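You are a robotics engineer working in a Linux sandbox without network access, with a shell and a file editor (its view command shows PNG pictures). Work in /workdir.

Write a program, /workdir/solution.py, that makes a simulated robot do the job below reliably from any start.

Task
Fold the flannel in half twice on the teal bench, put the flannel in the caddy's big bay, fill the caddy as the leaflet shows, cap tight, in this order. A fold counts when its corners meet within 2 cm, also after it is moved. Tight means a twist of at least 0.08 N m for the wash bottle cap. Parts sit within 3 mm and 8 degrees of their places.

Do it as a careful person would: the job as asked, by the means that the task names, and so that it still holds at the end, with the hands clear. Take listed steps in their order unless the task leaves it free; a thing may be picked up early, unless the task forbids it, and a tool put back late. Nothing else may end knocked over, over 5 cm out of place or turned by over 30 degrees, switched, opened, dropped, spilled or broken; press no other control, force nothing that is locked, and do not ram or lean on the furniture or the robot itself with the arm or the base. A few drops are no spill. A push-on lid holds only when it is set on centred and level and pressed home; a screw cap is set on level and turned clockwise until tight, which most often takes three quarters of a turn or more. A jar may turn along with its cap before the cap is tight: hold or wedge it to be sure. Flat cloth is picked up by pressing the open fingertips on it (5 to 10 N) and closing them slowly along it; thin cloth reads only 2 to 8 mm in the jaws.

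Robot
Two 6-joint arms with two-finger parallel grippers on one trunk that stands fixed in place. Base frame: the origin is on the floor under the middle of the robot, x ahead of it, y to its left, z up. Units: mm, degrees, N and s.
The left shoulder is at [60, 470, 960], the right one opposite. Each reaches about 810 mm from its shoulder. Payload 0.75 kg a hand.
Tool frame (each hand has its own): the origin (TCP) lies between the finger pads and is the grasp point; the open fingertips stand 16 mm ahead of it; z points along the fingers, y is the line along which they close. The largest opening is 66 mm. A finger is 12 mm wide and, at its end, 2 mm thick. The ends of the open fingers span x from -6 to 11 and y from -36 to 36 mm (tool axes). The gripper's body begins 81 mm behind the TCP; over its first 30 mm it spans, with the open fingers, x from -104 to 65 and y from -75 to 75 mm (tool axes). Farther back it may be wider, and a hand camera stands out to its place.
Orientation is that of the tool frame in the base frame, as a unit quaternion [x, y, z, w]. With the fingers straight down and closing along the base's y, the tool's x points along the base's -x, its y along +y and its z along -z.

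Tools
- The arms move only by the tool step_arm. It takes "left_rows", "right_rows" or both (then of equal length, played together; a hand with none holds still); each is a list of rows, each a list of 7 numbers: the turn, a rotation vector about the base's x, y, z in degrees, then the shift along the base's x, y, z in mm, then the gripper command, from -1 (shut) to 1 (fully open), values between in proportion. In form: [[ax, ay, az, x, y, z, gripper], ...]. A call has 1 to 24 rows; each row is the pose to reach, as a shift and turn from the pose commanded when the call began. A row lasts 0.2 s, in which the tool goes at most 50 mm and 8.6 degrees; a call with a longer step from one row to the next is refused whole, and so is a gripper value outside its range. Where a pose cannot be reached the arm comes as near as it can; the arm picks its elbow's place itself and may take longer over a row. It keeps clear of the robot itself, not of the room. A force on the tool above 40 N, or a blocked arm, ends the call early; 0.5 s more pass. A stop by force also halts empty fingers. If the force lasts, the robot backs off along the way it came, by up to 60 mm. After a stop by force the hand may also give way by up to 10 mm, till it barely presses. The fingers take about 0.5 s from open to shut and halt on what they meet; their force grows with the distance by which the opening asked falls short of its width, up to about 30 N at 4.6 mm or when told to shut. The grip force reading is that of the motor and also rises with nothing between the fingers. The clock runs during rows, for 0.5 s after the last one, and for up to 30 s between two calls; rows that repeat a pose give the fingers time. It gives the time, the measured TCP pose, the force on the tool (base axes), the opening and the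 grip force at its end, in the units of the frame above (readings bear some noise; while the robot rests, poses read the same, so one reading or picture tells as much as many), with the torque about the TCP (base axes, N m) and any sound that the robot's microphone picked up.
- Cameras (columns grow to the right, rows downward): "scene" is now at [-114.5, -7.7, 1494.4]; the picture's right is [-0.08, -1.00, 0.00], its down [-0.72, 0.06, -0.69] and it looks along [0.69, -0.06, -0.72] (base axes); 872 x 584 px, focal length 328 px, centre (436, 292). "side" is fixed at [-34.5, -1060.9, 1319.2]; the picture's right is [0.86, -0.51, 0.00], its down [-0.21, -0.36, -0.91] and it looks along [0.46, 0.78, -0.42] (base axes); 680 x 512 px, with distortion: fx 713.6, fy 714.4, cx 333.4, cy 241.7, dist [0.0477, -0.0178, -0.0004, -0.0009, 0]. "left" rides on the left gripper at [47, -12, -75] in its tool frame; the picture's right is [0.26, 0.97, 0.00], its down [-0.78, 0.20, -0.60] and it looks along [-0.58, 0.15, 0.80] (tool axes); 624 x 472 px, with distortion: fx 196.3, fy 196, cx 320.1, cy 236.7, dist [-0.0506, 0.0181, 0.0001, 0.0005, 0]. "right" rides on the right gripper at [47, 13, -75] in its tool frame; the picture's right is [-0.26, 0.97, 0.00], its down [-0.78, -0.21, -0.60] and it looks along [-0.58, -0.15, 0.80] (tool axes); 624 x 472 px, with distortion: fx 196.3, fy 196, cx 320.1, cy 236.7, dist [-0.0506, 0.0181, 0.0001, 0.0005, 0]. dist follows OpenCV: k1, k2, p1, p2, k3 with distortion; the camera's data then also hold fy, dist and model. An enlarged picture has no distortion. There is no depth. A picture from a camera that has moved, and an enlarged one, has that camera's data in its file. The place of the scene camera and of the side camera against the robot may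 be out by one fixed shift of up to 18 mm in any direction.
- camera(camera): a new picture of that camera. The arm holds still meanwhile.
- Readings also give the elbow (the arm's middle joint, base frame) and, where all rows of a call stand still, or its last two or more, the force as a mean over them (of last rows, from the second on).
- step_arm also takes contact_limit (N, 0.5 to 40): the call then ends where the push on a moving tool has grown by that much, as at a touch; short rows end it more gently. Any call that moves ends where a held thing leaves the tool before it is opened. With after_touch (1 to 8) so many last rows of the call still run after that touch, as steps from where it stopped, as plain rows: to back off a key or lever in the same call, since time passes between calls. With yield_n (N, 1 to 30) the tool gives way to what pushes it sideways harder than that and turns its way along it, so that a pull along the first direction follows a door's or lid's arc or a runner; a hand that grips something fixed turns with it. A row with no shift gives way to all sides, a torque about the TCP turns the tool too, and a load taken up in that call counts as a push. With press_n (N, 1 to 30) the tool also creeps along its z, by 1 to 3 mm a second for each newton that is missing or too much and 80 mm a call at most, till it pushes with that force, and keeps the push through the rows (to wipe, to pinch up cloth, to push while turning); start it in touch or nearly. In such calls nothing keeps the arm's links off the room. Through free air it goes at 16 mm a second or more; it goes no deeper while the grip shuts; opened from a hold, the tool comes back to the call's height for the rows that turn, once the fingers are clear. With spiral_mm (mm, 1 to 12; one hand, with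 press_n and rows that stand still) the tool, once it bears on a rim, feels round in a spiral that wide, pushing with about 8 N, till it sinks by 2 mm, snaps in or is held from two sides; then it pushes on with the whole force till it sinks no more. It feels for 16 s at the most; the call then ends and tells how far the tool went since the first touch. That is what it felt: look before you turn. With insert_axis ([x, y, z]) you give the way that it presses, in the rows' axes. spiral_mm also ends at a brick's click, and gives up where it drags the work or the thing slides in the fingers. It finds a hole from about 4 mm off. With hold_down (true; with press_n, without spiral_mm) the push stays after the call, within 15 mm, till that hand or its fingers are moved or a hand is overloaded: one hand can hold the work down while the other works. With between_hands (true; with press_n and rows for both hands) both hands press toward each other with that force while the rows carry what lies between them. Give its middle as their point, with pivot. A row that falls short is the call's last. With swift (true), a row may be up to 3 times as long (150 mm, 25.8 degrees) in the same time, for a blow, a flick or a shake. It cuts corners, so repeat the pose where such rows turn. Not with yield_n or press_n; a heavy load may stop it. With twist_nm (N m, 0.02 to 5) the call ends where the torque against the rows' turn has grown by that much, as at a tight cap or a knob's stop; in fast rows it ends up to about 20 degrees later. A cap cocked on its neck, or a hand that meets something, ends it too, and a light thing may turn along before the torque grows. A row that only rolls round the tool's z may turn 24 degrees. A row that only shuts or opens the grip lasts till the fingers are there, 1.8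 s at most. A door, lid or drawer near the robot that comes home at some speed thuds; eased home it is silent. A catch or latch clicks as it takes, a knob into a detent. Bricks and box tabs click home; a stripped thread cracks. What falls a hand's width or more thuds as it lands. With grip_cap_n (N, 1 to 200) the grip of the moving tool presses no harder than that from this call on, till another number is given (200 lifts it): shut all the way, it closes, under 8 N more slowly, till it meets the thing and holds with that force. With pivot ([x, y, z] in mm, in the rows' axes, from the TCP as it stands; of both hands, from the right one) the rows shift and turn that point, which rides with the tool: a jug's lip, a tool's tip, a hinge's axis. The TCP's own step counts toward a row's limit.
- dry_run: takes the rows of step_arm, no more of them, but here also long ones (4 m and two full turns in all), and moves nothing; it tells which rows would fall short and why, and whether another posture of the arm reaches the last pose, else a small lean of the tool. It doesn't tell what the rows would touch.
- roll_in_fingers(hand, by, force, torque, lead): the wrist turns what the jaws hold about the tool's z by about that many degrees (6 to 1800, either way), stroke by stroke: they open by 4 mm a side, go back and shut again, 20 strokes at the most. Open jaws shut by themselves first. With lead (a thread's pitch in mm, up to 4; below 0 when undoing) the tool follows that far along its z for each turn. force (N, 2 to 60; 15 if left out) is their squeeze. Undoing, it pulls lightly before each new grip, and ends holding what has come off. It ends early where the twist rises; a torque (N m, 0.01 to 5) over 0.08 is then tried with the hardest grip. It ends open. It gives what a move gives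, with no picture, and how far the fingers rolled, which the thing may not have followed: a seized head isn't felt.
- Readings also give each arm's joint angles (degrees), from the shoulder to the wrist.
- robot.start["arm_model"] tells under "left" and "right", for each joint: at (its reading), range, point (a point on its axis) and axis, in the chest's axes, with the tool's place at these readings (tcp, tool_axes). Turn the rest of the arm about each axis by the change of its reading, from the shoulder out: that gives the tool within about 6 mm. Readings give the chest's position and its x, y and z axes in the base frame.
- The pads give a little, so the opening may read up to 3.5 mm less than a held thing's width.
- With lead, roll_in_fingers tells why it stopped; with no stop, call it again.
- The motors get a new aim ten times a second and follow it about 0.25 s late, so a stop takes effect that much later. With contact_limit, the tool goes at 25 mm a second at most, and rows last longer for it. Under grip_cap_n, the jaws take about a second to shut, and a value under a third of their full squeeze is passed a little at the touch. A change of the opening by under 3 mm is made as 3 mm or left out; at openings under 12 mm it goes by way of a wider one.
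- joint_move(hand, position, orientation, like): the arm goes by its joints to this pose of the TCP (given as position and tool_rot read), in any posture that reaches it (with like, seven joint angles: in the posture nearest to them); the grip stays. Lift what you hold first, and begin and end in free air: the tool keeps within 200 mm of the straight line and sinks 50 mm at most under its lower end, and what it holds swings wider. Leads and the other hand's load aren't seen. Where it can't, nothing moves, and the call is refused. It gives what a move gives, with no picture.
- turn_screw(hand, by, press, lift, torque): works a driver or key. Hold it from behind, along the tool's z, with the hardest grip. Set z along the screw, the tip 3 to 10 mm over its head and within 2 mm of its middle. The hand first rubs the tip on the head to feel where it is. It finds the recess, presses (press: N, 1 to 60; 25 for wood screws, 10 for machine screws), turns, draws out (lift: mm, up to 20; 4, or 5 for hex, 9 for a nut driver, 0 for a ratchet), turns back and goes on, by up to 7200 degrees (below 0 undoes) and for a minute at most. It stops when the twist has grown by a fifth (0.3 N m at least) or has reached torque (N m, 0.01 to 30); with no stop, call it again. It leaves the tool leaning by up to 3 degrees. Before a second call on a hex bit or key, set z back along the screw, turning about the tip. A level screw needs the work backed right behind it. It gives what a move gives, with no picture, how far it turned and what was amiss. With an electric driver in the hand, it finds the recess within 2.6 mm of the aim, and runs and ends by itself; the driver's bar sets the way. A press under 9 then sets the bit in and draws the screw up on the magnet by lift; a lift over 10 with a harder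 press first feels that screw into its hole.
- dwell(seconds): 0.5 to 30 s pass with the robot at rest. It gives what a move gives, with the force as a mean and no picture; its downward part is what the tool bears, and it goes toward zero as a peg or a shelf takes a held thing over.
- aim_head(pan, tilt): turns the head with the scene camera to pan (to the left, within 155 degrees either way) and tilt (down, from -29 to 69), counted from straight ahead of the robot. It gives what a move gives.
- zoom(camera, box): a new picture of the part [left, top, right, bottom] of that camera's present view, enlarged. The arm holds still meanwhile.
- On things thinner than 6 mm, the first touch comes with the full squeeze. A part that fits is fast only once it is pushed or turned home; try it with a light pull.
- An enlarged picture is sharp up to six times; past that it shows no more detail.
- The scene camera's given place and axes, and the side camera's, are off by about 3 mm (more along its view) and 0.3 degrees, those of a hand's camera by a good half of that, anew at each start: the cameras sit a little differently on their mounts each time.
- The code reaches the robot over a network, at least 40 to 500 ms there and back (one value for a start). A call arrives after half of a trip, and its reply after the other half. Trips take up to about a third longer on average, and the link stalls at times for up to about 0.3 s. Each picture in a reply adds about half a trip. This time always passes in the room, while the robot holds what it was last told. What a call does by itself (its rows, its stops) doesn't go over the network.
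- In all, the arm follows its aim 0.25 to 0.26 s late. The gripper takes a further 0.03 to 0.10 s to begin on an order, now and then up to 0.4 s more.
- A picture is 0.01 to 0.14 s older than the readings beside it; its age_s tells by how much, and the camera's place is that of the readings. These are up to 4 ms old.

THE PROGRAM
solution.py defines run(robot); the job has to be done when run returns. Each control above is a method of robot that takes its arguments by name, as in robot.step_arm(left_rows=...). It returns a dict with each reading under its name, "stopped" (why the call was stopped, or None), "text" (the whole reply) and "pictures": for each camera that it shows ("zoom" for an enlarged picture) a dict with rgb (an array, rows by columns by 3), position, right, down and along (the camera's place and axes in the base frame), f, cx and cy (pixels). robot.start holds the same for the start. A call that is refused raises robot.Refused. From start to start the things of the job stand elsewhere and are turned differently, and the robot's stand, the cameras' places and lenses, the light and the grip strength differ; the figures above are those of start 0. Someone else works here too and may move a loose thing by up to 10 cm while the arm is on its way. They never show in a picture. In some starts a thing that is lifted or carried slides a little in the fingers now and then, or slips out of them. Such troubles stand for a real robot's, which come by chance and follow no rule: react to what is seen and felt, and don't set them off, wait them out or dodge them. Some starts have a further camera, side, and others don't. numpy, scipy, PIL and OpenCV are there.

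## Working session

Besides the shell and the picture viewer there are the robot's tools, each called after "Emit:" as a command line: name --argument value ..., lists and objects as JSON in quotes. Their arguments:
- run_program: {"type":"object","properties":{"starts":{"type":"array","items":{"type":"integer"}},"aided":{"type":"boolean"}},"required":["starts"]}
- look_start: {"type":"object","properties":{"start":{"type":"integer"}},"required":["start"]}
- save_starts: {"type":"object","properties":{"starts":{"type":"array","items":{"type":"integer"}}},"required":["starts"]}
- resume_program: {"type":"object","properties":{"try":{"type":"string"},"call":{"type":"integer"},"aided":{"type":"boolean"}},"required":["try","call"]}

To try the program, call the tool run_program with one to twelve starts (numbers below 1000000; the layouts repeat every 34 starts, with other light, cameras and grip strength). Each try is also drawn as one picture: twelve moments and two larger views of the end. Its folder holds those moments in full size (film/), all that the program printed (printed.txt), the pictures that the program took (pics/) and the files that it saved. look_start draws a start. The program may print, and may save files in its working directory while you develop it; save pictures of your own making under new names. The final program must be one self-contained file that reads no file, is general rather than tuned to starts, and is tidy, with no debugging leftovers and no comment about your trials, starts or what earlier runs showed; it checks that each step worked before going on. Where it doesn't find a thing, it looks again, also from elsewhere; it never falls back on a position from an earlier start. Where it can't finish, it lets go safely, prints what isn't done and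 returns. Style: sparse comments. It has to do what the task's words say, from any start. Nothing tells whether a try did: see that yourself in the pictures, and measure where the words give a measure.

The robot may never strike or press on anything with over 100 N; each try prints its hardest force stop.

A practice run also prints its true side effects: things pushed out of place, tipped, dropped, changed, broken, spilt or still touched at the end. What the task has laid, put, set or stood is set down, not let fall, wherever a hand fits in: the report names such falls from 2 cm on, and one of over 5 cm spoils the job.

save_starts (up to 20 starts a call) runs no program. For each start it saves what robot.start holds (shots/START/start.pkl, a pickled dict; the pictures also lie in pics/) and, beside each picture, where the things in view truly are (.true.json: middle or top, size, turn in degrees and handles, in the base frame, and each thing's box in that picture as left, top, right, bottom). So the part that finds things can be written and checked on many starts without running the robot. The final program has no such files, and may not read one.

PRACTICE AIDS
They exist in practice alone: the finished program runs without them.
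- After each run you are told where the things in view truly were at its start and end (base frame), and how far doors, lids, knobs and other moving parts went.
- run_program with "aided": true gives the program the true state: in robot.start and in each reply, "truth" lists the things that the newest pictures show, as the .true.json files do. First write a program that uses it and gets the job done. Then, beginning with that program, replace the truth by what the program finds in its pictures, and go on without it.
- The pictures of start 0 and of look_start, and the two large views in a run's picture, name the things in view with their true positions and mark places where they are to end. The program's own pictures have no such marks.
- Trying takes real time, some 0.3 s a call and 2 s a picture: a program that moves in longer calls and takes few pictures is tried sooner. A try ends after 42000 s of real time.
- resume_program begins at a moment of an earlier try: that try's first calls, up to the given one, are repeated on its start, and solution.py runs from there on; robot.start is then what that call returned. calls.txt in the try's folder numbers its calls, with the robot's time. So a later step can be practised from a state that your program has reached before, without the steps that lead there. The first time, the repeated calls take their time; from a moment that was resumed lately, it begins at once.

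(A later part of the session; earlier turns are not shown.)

```bash
cd /workdir && cat src/y_job.py src/z_main.py && cat exp/all.py && cat dev/harness.py
```

```text
# ---------------------------------------------------------------- the job

class Job(Folding):
    def steps(self):
        return [("make out the bench", self.get_ready), ("fold the flannel", self.first_fold),
                ("fold it again", self.second_fold), ("put it in the big bay", self.stow),
                ("fill the caddy", self.fill), ("screw the cap on tight", self.cap_bottle)]

    def attempt(self, step):
        """Runs a step. Returns what kept it from working, if anything did."""
        try:
            step()
        except (Trouble, self.robot.Refused, ValueError, np.linalg.LinAlgError) as trouble:
            note('TROUBLE', traceback.format_exc())  #dev
            return trouble
        return None

    def do(self, steps):
        for k, (_, step) in enumerate(steps):
            trouble = self.attempt(step)
            if trouble:
                print(f"Not done: {'; '.join(name for name, _ in steps[k:])} ({trouble})")
                break
        for step in (self.unload, self.let_be, self.park_both):
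            self.attempt(step)
def run(robot):
    job = Job(robot)
    job.do(job.steps())
def experiment(job):
    job.do(job.steps()[job.caddy is not None:])
    job.packet()
# ---- dev harness (never in the final file)
import pickle, time, base64, zlib, traceback
np.set_printoptions(linewidth=200, suppress=True, precision=2)
_NOTES = []
class Logged:
    def __init__(s, robot, first=0):
        s._r = robot; s.n = first; s.start = robot.start; s.Refused = robot.Refused; s.log = [(first, 'start', {}, s._slim(robot.start))]
        s.truth = {}; s._truth(robot.start); s.clock = robot.start.get('clock', 0)
    def _truth(s, r):
        t = r.get('truth')
        if t: s.last_truth = t
    def _slim(s, r):
        r = dict(r); r['pictures'] = {k: {a: b for a, b in p.items() if a != 'rgb'} for k, p in (r.get('pictures') or {}).items()}
        return r
    def __getattr__(s, name):
        f = getattr(s._r, name)
        def call(**kw):
            r = f(**kw); s.n += 1; s.log.append((s.n, name, kw, s._slim(r))); s._truth(r); s.clock = r.get('clock', s.clock)
            if r.get('stopped'): note('STOP', r['stopped'])
            if 'ound' in r.get('text', '') and r.get('sound'): note('SOUND', r.get('sound'))
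            return r
        return call
_ROBOT = [None]
def note(*a):
    r = _ROBOT[0]
    line = ('[%d %.0fs] ' % (r.n, r.clock) if r else '') + ' '.join(('%.2f' % x) if isinstance(x, float) else str(x) for x in a)
    _NOTES.append(line)
    if r is None: print(line)
    else:
        with open('notes.txt', 'a') as f: f.write(line + '\n')
KEPT = ('Part', 'Solid', 'Pattern')
def _plain(o):
    if isinstance(o, View): return ('__view__', {k: v for k, v in o.__dict__.items() if k not in ('rgb', 'hidden')})
    if type(o).__name__ in KEPT: return ('__obj__', type(o).__name__, _plain(o.__dict__))
    if isinstance(o, dict): return {k: _plain(v) for k, v in o.items() if k not in ('robot', 'pictures', 'dev_at')}
    if type(o) in (list, tuple): return type(o)(_plain(v) for v in o)
    if type(o).__name__ == 'Arm': return ('__arm__', o.side)
    return o
def checkpoint(job, name):
    if _ROBOT[0] is None: return
    st = dict(call=job.robot.n, job=_plain(job.__dict__), left=_plain(job.left.__dict__), right=_plain(job.right.__dict__))
    pickle.dump(st, open('ck_%s.pkl' % name, 'wb')); note('CHECKPOINT', name)
def restore(robot, st):
    job = Job.__new__(Job); arms = {side: Arm.__new__(Arm) for side in ('left', 'right')}
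    def back(o):
        if type(o) is tuple and len(o) > 1 and isinstance(o[0], str):
            if o[0] == '__arm__': return arms[o[1]]
            if o[0] == '__view__':
                v = View.__new__(View); v.__dict__.update(o[1]); v.hidden = np.zeros(v.size[::-1].astype(int), bool); return v
            if o[0] == '__obj__':
                c = globals()[o[1]]; v = c.__new__(c); v.__dict__.update(back(o[2])); return v
        if isinstance(o, dict): return {k: back(v) for k, v in o.items()}
        if type(o) in (list, tuple): return type(o)(back(v) for v in o)
        return o
    for side, a in arms.items(): a.adrift = False; a.push = 0.0; a.__dict__.update(back(st[side])); a.robot = robot
    job.__dict__.update(back(st['job'])); job.robot = robot
    job.__dict__.setdefault('area', job.caddy[:3, 3].copy())
    if isinstance(job.leaflet, Solid): job.leaflet = inv(job.leaflet.back) @ pose((-87, 0, 0))
    job.__dict__.setdefault('load', None)
    job.__dict__.setdefault('parts', [Part(name) for name in KINDS for _ in range(2 if name == 'adapter' else 1)])
    job.__dict__.setdefault('pattern', None); job.hands = job.left, job.right
    for p in job.parts: p.__dict__.setdefault('fallen', False)
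    return job
def keep(name, **things):
    pickle.dump(_plain(things), open('%s.pkl' % name, 'wb'))
def keep_view(view, **more):
    if _ROBOT[0] is None: return
    d = dict(view.__dict__); d['hidden'] = zlib.compress(np.packbits(d['hidden']).tobytes()); d['jpg'] = cv2.imencode('.png', d.pop('rgb'))[1]
    pickle.dump(dict(view=('__view__', d), truth=_ROBOT[0].__dict__.get('last_truth'), **_plain(more)), open('view_%03d.pkl' % _ROBOT[0].n, 'wb'))
def true_thing(robot, name):
    return [t for t in robot.__dict__.get('last_truth', []) if t['name'] == name]
def run(robot):
    st = pickle.loads(zlib.decompress(base64.b64decode(STATE))) if STATE else None
    robot = Logged(robot, st['call'] if st else 0); _ROBOT[0] = robot; t0 = time.time()
    try:
        experiment(restore(robot, st) if st else Job(robot))
    except Exception:
        note(traceback.format_exc()); print(traceback.format_exc()[-150:])
    note('END wall', time.time() - t0, 'cpu', time.process_time())
    pickle.dump(robot.log, open('log.pkl', 'wb'))
def tip_height(arm):
    return min(apply(arm.T, (x, y * arm.width / 2, TIP))[2] for x in (-2, 10) for y in (-1, 1)) - BENCH
def cloth_note(job, view, what, **more):
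    keep_view(view, what=what, **more)
    f = true_thing(job.robot, 'flannel'); c = true_thing(job.robot, 'record care caddy')
    if c: job.off = np.r_[job.caddy[:2, 3] - c[0]['centre'][:2], 0]
    if not f: return
    P = np.array(f[0]['own_corners']) + getattr(job, 'off', 0) - UP * BENCH
    D = np.linalg.norm(P[:, None] - P[None], axis=2)
    note('   TRUE', what, np.round(P).astype(int).tolist(), 'top', f[0]['top_z'] - BENCH, 'AB %.0f DC %.0f max %.0f' % (D[0, 3], D[1, 2], D.max()))
```

```bash
cd /workdir && cat src/a_geom.py src/b_arm.py
```

```text
import copy

import cv2
import numpy as np
from scipy import ndimage

BENCH = 740.0
UP = np.array([0.0, 0.0, 1.0])
DEG = np.pi / 180


class Trouble(Exception):
    """A step did not work out."""


class Stopped(Trouble):
    """A move ended early: the hand met something, lost what it held, or came to the end of its reach."""


# ---------------------------------------------------------------- geometry

def vec(*values):
    return np.array(values, float)


def norm(v):
    return float(np.linalg.norm(v))


def unit(v):
    v = np.asarray(v, float)
    return v / (np.linalg.norm(v, axis=-1, keepdims=True) + 1e-12)


def wrap(angle, period=360.0):
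    return (angle + period / 2) % period - period / 2


def heading(v):
    return float(np.degrees(np.arctan2(v[1], v[0])))


def toward(degrees):
    return vec(np.cos(degrees * DEG), np.sin(degrees * DEG), 0)


def rot(rotvec):
    return cv2.Rodrigues(np.asarray(rotvec, float).reshape(3, 1))[0]


def rotvec_of(R):
    v = vec(R[2, 1] - R[1, 2], R[0, 2] - R[2, 0], R[1, 0] - R[0, 1]) / 2
    cos = (np.trace(R) - 1) / 2
    if cos < -0.99:
        return cv2.Rodrigues(np.ascontiguousarray(R))[0].ravel()
    return unit(v) * np.arctan2(norm(v), cos)


def square_up(R):
    u, _, vt = np.linalg.svd(np.asarray(R, float))
    return u @ vt


def pose(p=(0, 0, 0), R=None):
    T = np.eye(4)
    T[:3, 3] = p
    if R is not None:
        T[:3, :3] = R
    return T


def flat_pose(x, y, yaw=0.0, z=BENCH):
    return pose((x, y, z), rot(UP * yaw * DEG))


def inv(T):
    return pose(-T[:3, :3].T @ T[:3, 3], T[:3, :3].T)


def apply(T, points):
    return np.asarray(points, float) @ T[:3, :3].T + T[:3, 3]


def nudged(T, d):
    """T shifted by d[:3] and turned about its own origin by d[3:], both in the outer axes."""
    return pose(T[:3, 3] + d[:3], rot(d[3:]) @ T[:3, :3])


def shifted(T, d):
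    return pose(T[:3, 3] + d, T[:3, :3])


def gap(A, B):
    """The nudge that takes B to A."""
    return np.r_[A[:3, 3] - B[:3, 3], rotvec_of(A[:3, :3] @ B[:3, :3].T)]


def mean_pose(poses):
    mean = np.mean(poses, 0)
    return pose(mean[:3, 3], square_up(mean[:3, :3]))


def lever(arm):
    """Carries a nudge about one point over to a point that lies at arm from it."""
    M = np.eye(6)
    M[:3, 3:] = [[0, arm[2], -arm[1]], [-arm[2], 0, arm[0]], [arm[1], -arm[0], 0]]
    return M


def spread(shift, turn):
    return np.diag(np.r_[np.ones(3) * shift, np.ones(3) * turn * DEG] ** 2)


def tilt_of(T):
    return float(np.degrees(np.arccos(np.clip(T[2, 2], -1, 1))))


def hand_pose(p, facing, lean=0.0, lean_to=None):
    """Fingers down with the camera looking toward facing; the tips lean out toward lean_to."""
    R = rot(UP * facing * DEG) @ np.diag([-1.0, 1.0, -1.0])
    way = toward(facing if lean_to is None else lean_to)
    return pose(p, rot(np.cross(way, UP) * lean * DEG) @ R)


def facing_of(T):
    return heading(np.cross(T[:3, 1], UP))


class View:
    """A picture with its camera."""

    def __init__(self, picture):
        self.rgb = np.asarray(picture["rgb"])
        axes = np.column_stack([picture["right"], picture["down"], picture["along"]])
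        self.T = self.told = pose(picture["position"], square_up(axes))
        self.f = vec(picture["f"], picture.get("fy", picture["f"]))
        self.c = vec(picture["cx"], picture["cy"]) - 0.5
        self.dist = np.array(picture.get("dist", [0.0] * 5), float)
        self.size = vec(self.rgb.shape[1], self.rgb.shape[0])
        self.hidden = np.zeros(self.rgb.shape[:2], bool)

    @property
    def eye(self):
        return self.T[:3, 3]

    def _bend(self, x, y):
        k1, k2, p1, p2, k3 = self.dist
        r2 = np.minimum(x * x + y * y, 6.0)
        return (1 + r2 * (k1 + r2 * (k2 + r2 * k3)),
                2 * p1 * x * y + p2 * (r2 + 2 * x * x), p1 * (r2 + 2 * y * y) + 2 * p2 * x * y)

    def project(self, points):
        X = (np.asarray(points, float) - self.eye) @ self.T[:3, :3]
        z = np.maximum(X[..., 2], 0.02 * np.linalg.norm(X, axis=-1) + 1e-6)
        x, y = X[..., 0] / z, X[..., 1] / z
        g, dx, dy = self._bend(x, y)
        return np.stack([x * g + dx, y * g + dy], -1) * self.f + self.c

    def rays(self, pixels):
        d = (np.asarray(pixels, float) - self.c) / self.f
        x, y = d[..., 0], d[..., 1]
        for _ in range(8 if self.dist.any() else 0):
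            g, dx, dy = self._bend(x, y)
            x, y = (d[..., 0] - dx) / g, (d[..., 1] - dy) / g
        return unit(np.stack([x, y, np.ones_like(x)], -1) @ self.T[:3, :3].T)

    def on_plane(self, pixels, z):
        D = self.rays(pixels)
        return self.eye + D * ((z - self.eye[2]) / np.minimum(D[..., 2], -1e-3))[..., None]

    def sees(self, pixels, margin=5):
        inside = ((pixels >= margin) & (pixels <= self.size - 1 - margin)).all(-1)
        return inside & ~self.pick(self.hidden, pixels)

    def scale(self, point):
        """Pixels to a millimetre at this point."""
        return self.f[0] / max((np.asarray(point) - self.eye) @ self.T[:3, 2], 20.0)

    def pick(self, image, pixels):
        at = np.clip(pixels, 0, self.size - 1).round().astype(int)
        return image[at[..., 1], at[..., 0]]

    def box_about(self, points, margin=3):
        """The part of the picture to enlarge so that it shows these points."""
        pixels = self.project(points)
        half = np.clip(max((np.ptp(pixels, axis=0) / 2 + margin) / self.size), 1 / 12, 0.5) * self.size
        middle = np.clip((pixels.min(0) + pixels.max(0)) / 2, half, self.size - half)
        return [int(v) for v in np.clip(np.r_[middle - half, middle + half].round(), 0, np.r_[self.size, self.size])]

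    def hide(self, points, grow=3):
        """Marks what lies behind the convex hull of these points as not to be used."""
        hull = cv2.convexHull(np.clip(self.project(points), -3000, 3000).round().astype(np.int32))
        mask = np.zeros(self.hidden.shape, np.uint8)
        cv2.fillConvexPoly(mask, hull, 1)
        if grow:
            cv2.polylines(mask, [hull], True, 1, 2 * grow)
        self.hidden = self.hidden | (mask > 0)


class Plan:
    """A level grid over the bench: rows run along x, columns along y."""

    def __init__(self, low, high, step):
        self.low, self.step = np.asarray(low, float)[:2], step
        self.shape = tuple(np.ceil((np.asarray(high)[:2] - self.low) / step).astype(int) + 1)
        self.xy = self.world(np.stack(np.indices(self.shape), -1))

    def world(self, cells):
        return self.low + np.asarray(cells, float) * self.step

    def cells(self, points):
        return (np.asarray(points, float)[..., :2] - self.low) / self.step

    def warp(self, view, z, image=None):
        """The picture laid out on the plane at height z, and where it is valid."""
        pixels = view.project(np.dstack([self.xy, np.full(self.shape, float(z))]))
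        image = view.rgb if image is None else image
        flat = cv2.remap(image, pixels.astype(np.float32), None, cv2.INTER_LINEAR,
                         borderMode=cv2.BORDER_REPLICATE)
        return flat.astype(np.float32), view.sees(pixels, 1)

    def fill(self, polygon):
        mask = np.zeros(self.shape, np.uint8)
        cv2.fillPoly(mask, [(self.cells(polygon)[:, ::-1] * 16).round().astype(np.int32)], 1, shift=4)
        return mask > 0


def widened(points, margin):
    return box_corners(points.min(0) - margin, points.max(0) + margin)


def box_corners(low, high):
    return np.array([[x, y, z] for x in (low[0], high[0]) for y in (low[1], high[1])
                     for z in (low[2], high[2])], float)


def ring(radius, z, count=24):
    a = np.arange(count) * 2 * np.pi / count
    return np.stack([radius * np.cos(a), radius * np.sin(a), np.full(count, float(z))], 1)
# ---------------------------------------------------------------- arms

JOINTS = [0, 1, 3, 4, 5, 6]
LINKS, REACH = 606.0, 597.0
WRIST = 200.0
TIP = 16.0
OPEN = 66.0
STIFFNESS = vec(250e3, 500e3, 400e3, 60e3, 150e3, 20e3)
# Unknowns of an arm: joint zeros, foot shift and turn, camera mount shift and turn, sag.
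DOUBT = np.r_[[2 * DEG] * 6, 11, 11, 5, [0.35 * DEG] * 3, [0.5] * 3, [0.25 * DEG] * 3, [0.3 * DEG] * 2]


class Arm:
    """One arm, moved in the bench's frame. It learns how its readings differ from where it truly is."""

    def __init__(self, robot, side):
        self.robot, self.side, self.reply = robot, side, robot.start
        model = robot.start["arm_model"][side]
        chest = np.array(robot.start["chest position"], float)
        self.home = np.radians(model["at"])[JOINTS]
        self.limits = np.radians(model["range"])[JOINTS]
        self.points = np.array(model["point"], float)[JOINTS] + chest
        self.axes = unit(np.array(model["axis"], float)[JOINTS])
        self.tool = pose(np.array(model["tcp"]) + chest, square_up(np.array(model["tool_axes"]).T))
        self.shoulder = self.points[1]
        self.error = np.zeros(len(DOUBT))
        self.error_cov = np.diag(DOUBT ** 2)
        self.sightings = []
        self.grip = 1.0
        self.take(robot.start)
        self.wide = View(robot.start["pictures"][side])
        self.mounts, self.lenses = [inv(self.read) @ self.wide.told], []
        self.lens = self.mounts[0]
        self.find_fingers(self.wide)
        self.rest()

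    def _chain(self, q):
        R, t = np.eye(3), np.zeros(3)
        points, axes = np.zeros((6, 3)), np.zeros((6, 3))
        for j in range(6):
            points[j], axes[j] = R @ self.points[j] + t, R @ self.axes[j]
            turn = rot(axes[j] * (q[j] - self.home[j]))
            R, t = turn @ R, turn @ (t - points[j]) + points[j]
        T = pose(t, R) @ self.tool
        return T, np.r_[np.cross(axes, T[:3, 3] - points).T, axes.T], points

    def _true(self, q, error=None):
        e = self.error if error is None else error
        T, J, points = self._chain(q)
        out = [norm((points[4] - points[j])[:2]) / 500 for j in (1, 2)]
        T, J, _ = self._chain(q + e[:6] + np.r_[0, e[18:20] * out, 0, 0, 0])
        foot = pose(self.shoulder + e[6:9], rot(e[9:12])) @ pose(-self.shoulder)
        return foot @ T, J

    def _solve(self, T, q, forward):
        for _ in range(30):
            now, J = forward(q)[:2]
            miss = gap(T, now) * vec(1, 1, 1, 200, 200, 200)
            if norm(miss) < 0.01:
                break
            J = J * vec(1, 1, 1, 200, 200, 200)[:, None]
            step = np.linalg.solve(J.T @ J + 4 * np.eye(6), J.T @ miss)
            q = q + step * min(1, 0.4 / np.abs(step).max())
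            q[2] = max(q[2], 19 * DEG)
        return q

    def take(self, reply):
        self.reply = reply
        x, y, z, w = unit(self.value("tool_rot"))
        R = rot(unit(vec(x, y, z)) * 2 * np.arctan2(norm(vec(x, y, z)), w))
        self.read = pose(self.value("position"), R)
        self.q = self._solve(self.read, np.radians(self.value("joint angles"))[JOINTS], self._chain)

    def value(self, name):
        return np.array(self.reply[f"{self.side}_{name}"], float)

    @property
    def T(self):
        return self._true(self.q)[0] @ inv(self._chain(self.q)[0]) @ self.read

    @property
    def facing(self):
        return facing_of(self.aim)

    @property
    def roll(self):
        return wrap(self.facing - self.bearing(self.aim[:3, 3]))

    @property
    def width(self):
        return float(self.value("width"))

    def stretch(self, T):
        """How far beyond reach this tool pose lies (negative: within). Low down, the shoulder's range shortens it."""
        to = apply(T, (0, 0, -WRIST)) - self.shoulder - self.error[6:9]
        kink = 77.2 * DEG - self.limits[1, 1] - self.error[1] - np.arcsin(to[2] / norm(to))
        return norm(to) - min(REACH, LINKS * np.cos(max(kink, 0)))

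    def bend(self, T):
        """By how many degrees the wrist is bent in this tool pose: in all, and downward."""
        to = apply(T, (0, 0, -WRIST)) - self.shoulder
        rise = np.arcsin(to[2] / norm(to)) - np.arccos(min(norm(to) / LINKS, 1))
        along, under = (T[:3, 2] @ (toward(heading(to)) * np.cos(a) + UP * np.sin(a)) for a in (rise, rise - np.pi / 2))
        return np.degrees(np.arccos(along)), np.degrees(np.arctan2(under, along))

    def bearing(self, p):
        return heading(np.asarray(p)[:2] - self.shoulder[:2])

    # Seeing

    def _camera(self, q, error):
        return self._true(q, error)[0] @ self.lens @ pose(error[12:15], rot(error[15:18]))

    def _camera_slopes(self, q):
        T = self._camera(q, self.error)
        return T, np.stack([gap(self._camera(q, self.error + d), T) / d.sum()
                            for d in np.diag(DOUBT * 0.01)], 1)

    def camera_cov(self):
        H = self._camera_slopes(self.q)[1]
        return H @ self.error_cov @ H.T + spread(0.5, 0.15)

    def placed(self, view):
        view.tool = self.T
        view.T = view.tool @ self.lens @ pose(self.error[12:15], rot(self.error[15:18]))
        return view

    def look(self, around=None):
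        """A picture from the hand, enlarged about these points if any are given."""
        if around is None:
            picture = self.robot.camera(camera=self.side)["pictures"][self.side]
        else:
            box = self.placed(copy.copy(self.wide)).box_about(around)
            picture = self.robot.zoom(camera=self.side, box=box)["pictures"]["zoom"]
        view = View(picture)
        self.mounts = self.mounts[-30:] + [inv(self.read) @ view.told]
        self.read = view.told @ inv(mean_pose(self.mounts))
        self.q = self._solve(self.read, self.q, self._chain)
        self.placed(view)
        for side in (-1, 1):
            for part in FINGER:
                view.hide(apply(view.tool, (part + vec(0, self.width / 2, 0)) * vec(1, side, 1)))
        return view

    def find_fingers(self, view):
        lens = fit_fingers(view, mean_pose(self.mounts), self.width)
        if lens is not None:
            self.lenses.append(lens)
            self.lens = mean_pose(self.lenses)

    def learn(self, camera, cov):
        """Takes in that the camera, at the present joint readings, truly stands at this pose."""
        self.sightings.append((self.q.copy(), camera, np.linalg.inv(cov + spread(0.3, 0.08))))
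        for _ in range(3):
            A, b = np.diag(DOUBT ** -2), -self.error / DOUBT ** 2
            for q, seen, weight in self.sightings:
                T, H = self._camera_slopes(q)
                miss = gap(seen, T)
                weight = weight / (1 + (miss @ weight @ miss / 60 if _ else 0))
                A, b = A + H.T @ weight @ H, b + H.T @ weight @ miss
            self.error_cov = np.linalg.inv(A)
            self.error = self.error + self.error_cov @ b
        self.aim = self._true(self.goal)[0]

    # Moving

    def _lead(self, q):
        """How far each joint's command has to lead it: by its sag, by its friction on the side it moves to,
        and by what it gives under the tool's downward push."""
        T, J, points = self._chain(q)
        out = norm(((T[:3, 3] + points[4]) / 2 - self.shoulder)[:2])
        low = vec(-0.32, 0.1 - 0.0042 * out, -0.92, -0.04, -0.17, -0.2)
        high = vec(0.3, 0.28 - 0.0014 * out, -0.14, 0.08, 0.12, 0.25)
        return ((high + low) + self.trend * (high - low)) / 2 * DEG + self.bias - self.push * J[2] / STIFFNESS

    def rest(self):
        """Takes the arm to be held just where it is, as it is after a stop."""
        self.trend, self.bias, self.push, self.adrift = np.zeros(6), np.zeros(6), 0.0, True
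        self.command, self.aim, self.goal = self._chain(self.q + self._lead(self.q))[0], self.T, self.q

    def sync(self):
        """In free air: sets the commanded pose outright, if a stop has left it unknown."""
        if not self.adrift:
            return
        self.rest()
        T = self.command
        half = rotvec_of(T[:3, :3]) / 2
        quaternion = np.r_[unit(half) * np.sin(norm(half)), np.cos(norm(half))]
        try:
            self.take(self.robot.joint_move(hand=self.side, position=T[:3, 3].tolist(), orientation=quaternion.tolist(),
                                             like=self.value("joint angles").tolist()))
        except self.robot.Refused:
            return
        self.aim, self.goal, self.adrift = self.T, self.q, False

    def commands(self, path, trim=False):
        """The commands that take the tool along these poses. With trim, the last move's miss is made up for."""
        q, commands = self.q, []
        if path[-1][2, 3] > self.aim[2, 3] + 8:
            self.push = 0.0
        for T in path:
            goal = self._solve(T, q, self._true)
            trend = np.clip(self.trend + (goal - q) / (0.08 * DEG), -1, 1)
            if trim and not commands:
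                gain = np.where(trend * self.trend > 0, 1.0, 0.55) * vec(0.7, 0.7, 0.65, 0.45, 0.45, 0.45)
                self.bias = np.clip(self.bias + gain * (self.goal - q), -1.5 * DEG, 1.5 * DEG)
            self.bias = self.bias * np.exp(-np.abs(goal - q).max() / (40 * DEG))
            q, self.trend = goal, trend
            commands.append(self.holding(q))
        self.aim, self.goal = path[-1], q
        return commands

    def holding(self, q):
        aim = q + self._lead(q)
        aim[2] = max(aim[2], 15 * DEG)
        return self._chain(aim)[0]

    def follow(self, path, width=None, trim=False, **options):
        """Plays tool poses, one a row."""
        play({self: (self.commands(path, trim), self.grip_for(width))}, **options)

    def grip_for(self, width):
        return self.grip if width is None else np.clip(np.asarray(width) / 33 - 1, -1, 1)

    def go(self, *stops, **options):
        go({self: stops}, **options)

    def raised(self, T, height):
        """T lifted to at least this height over the bench, and drawn in if it has to be."""
        T = shifted(T, UP * max(BENCH + height - T[2, 3], 0))
        while self.stretch(T) > 0:
            T = shifted(T, -2 * toward(self.bearing(T[:3, 3])))
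        return T

    def arc(self, start, end, step=130.0):
        """Poses from start to end on an arc about the shoulder, so as to stay within reach and not wind the wrist up."""
        def unswung(T):
            way = self.bearing(T[:3, 3])
            turn = rot(UP * -way * DEG)
            roll = wrap(facing_of(T) - way)
            return vec(way, roll), pose(turn @ (T[:3, 3] - self.shoulder), rot(UP * -roll * DEG) @ turn @ T[:3, :3])

        (a, A), (b, B) = unswung(start), unswung(end)
        count = int(max(norm(end[:3, 3] - start[:3, 3]), 3 * abs(b - a)[1], 200 * norm(gap(B, A)[3:])) / step) + 1
        poses = []
        for s in np.linspace(0, 1, count + 1):
            (way, roll), T = (a + (b - a) * s) * DEG, nudged(A, gap(B, A) * s)
            poses.append(self.raised(pose(self.shoulder + rot(UP * way) @ T[:3, 3], rot(UP * (way + roll)) @ T[:3, :3]), -99))
        return poses[:-1] + [end]

    def swing(self, T, speed=230.0, **options):
        self.go(*self.arc(self.aim, T)[1:], speed=speed, **options)

    def settle(self, T, point=(0, 0, 0), within=0.8, depth=1.2, turn=1.0, tries=6):
        """Corrects the pose until this point of the tool lies so near to where T would have it."""
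        for left in range(tries, -1, -1):
            now = self.T
            miss, twist = apply(T, point) - apply(now, point), gap(T, now)[3:]
            near = norm(miss[:2]) <= within and abs(miss[2]) <= depth and norm(twist) <= turn * DEG
            note('   settle', miss, twist / DEG)  #dev
            if near or not left:
                return near
            R = rot(twist * np.clip(2 * norm(twist) / (turn * DEG) - 1, 0, 1)) @ now[:3, :3]
            miss[2] *= np.clip(2 * abs(miss[2]) / depth - 1, 0, 1)
            goal = pose(apply(now, point) + miss - R @ np.asarray(point, float), R)
            self.follow([goal], trim=True)

    def set_width(self, width, rows=1, **options):
        set_widths([self], width, rows, **options)


def play(moves, **options):
    """Sends commanded poses and grips, the same number for each arm."""
    arms = list(moves)
    count = len(moves[arms[0]][0])
    rows = {arm: [] for arm in arms}
    last = {arm: arm.command for arm in arms}
    for k in range(count):
        steps = {arm: gap(moves[arm][0][k], last[arm]) for arm in arms}
        parts = int(max(max(norm(d[:3]) / 49, norm(d[3:]) / (8.4 * DEG)) for d in steps.values())) + 1
        for arm in arms:
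            grip = np.broadcast_to(moves[arm][1], count)[k]
            rows[arm] += [(nudged(last[arm], steps[arm] * (i + 1) / parts), grip) for i in range(parts)]
            last[arm] = moves[arm][0][k]
    for first in range(0, len(rows[arms[0]]), 24):
        call = {}
        for arm in arms:
            batch = [(gap(T, arm.command), grip) for T, grip in rows[arm][first:first + 24]]
            call[f"{arm.side}_rows"] = [[float(v) for v in (*np.degrees(d[3:]), *d[:3], grip)] for d, grip in batch]
        reply = arms[0].robot.step_arm(**call, **options)
        stop = reply["stopped"] or next((name for name in reply if "out of reach" in name), None)
        for arm in arms:
            arm.take(reply)
            arm.command, arm.grip = rows[arm][first:first + 24][-1]
            if norm(gap(arm.command, arm.read) * vec(1, 1, 1, 200, 200, 200)) > 70:
                stop = stop or f"the {arm.side} hand did not get there"
        if stop:
            for arm in arms:
                arm.rest()
            raise Stopped(stop)


def go(stops, speed=200.0, width=None, trim=False, **options):
    """Moves each arm in straight lines through its tool poses, in step, easing out at the last."""
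    paths = {arm: [arm.aim] for arm in stops}
    legs = list(zip(*stops.values()))
    for leg in legs:
        steps = {arm: gap(T, paths[arm][-1]) for arm, T in zip(stops, leg)}
        shift, turn = (max(norm(d[part]) for d in steps.values()) for part in (slice(3), slice(3, 6)))
        count = int(max(shift / (0.2 * speed), turn / (min(7.5, speed / 15) * DEG))) + 1
        shares = np.arange(1, count + 1) / count
        if leg is legs[-1] and max(shift, 200 * turn) / count > 10:
            shares = np.r_[shares[:-1], 1 - 0.4 / count, 1 - 0.12 / count, 1 - 0.02 / count, 1]
        for arm, path in paths.items():
            path += [nudged(path[-1], steps[arm] * s) for s in shares]
    play({arm: (arm.commands(path[1:], trim), arm.grip_for(width)) for arm, path in paths.items()}, **options)


def set_widths(arms, width, rows=1, **options):
    """Moves the fingers, over so many rows, with the arms still."""
    play({arm: ([arm.command] * rows, np.linspace(arm.grip, arm.grip_for(width), rows + 1)[1:])
          for arm in arms}, **options)
```

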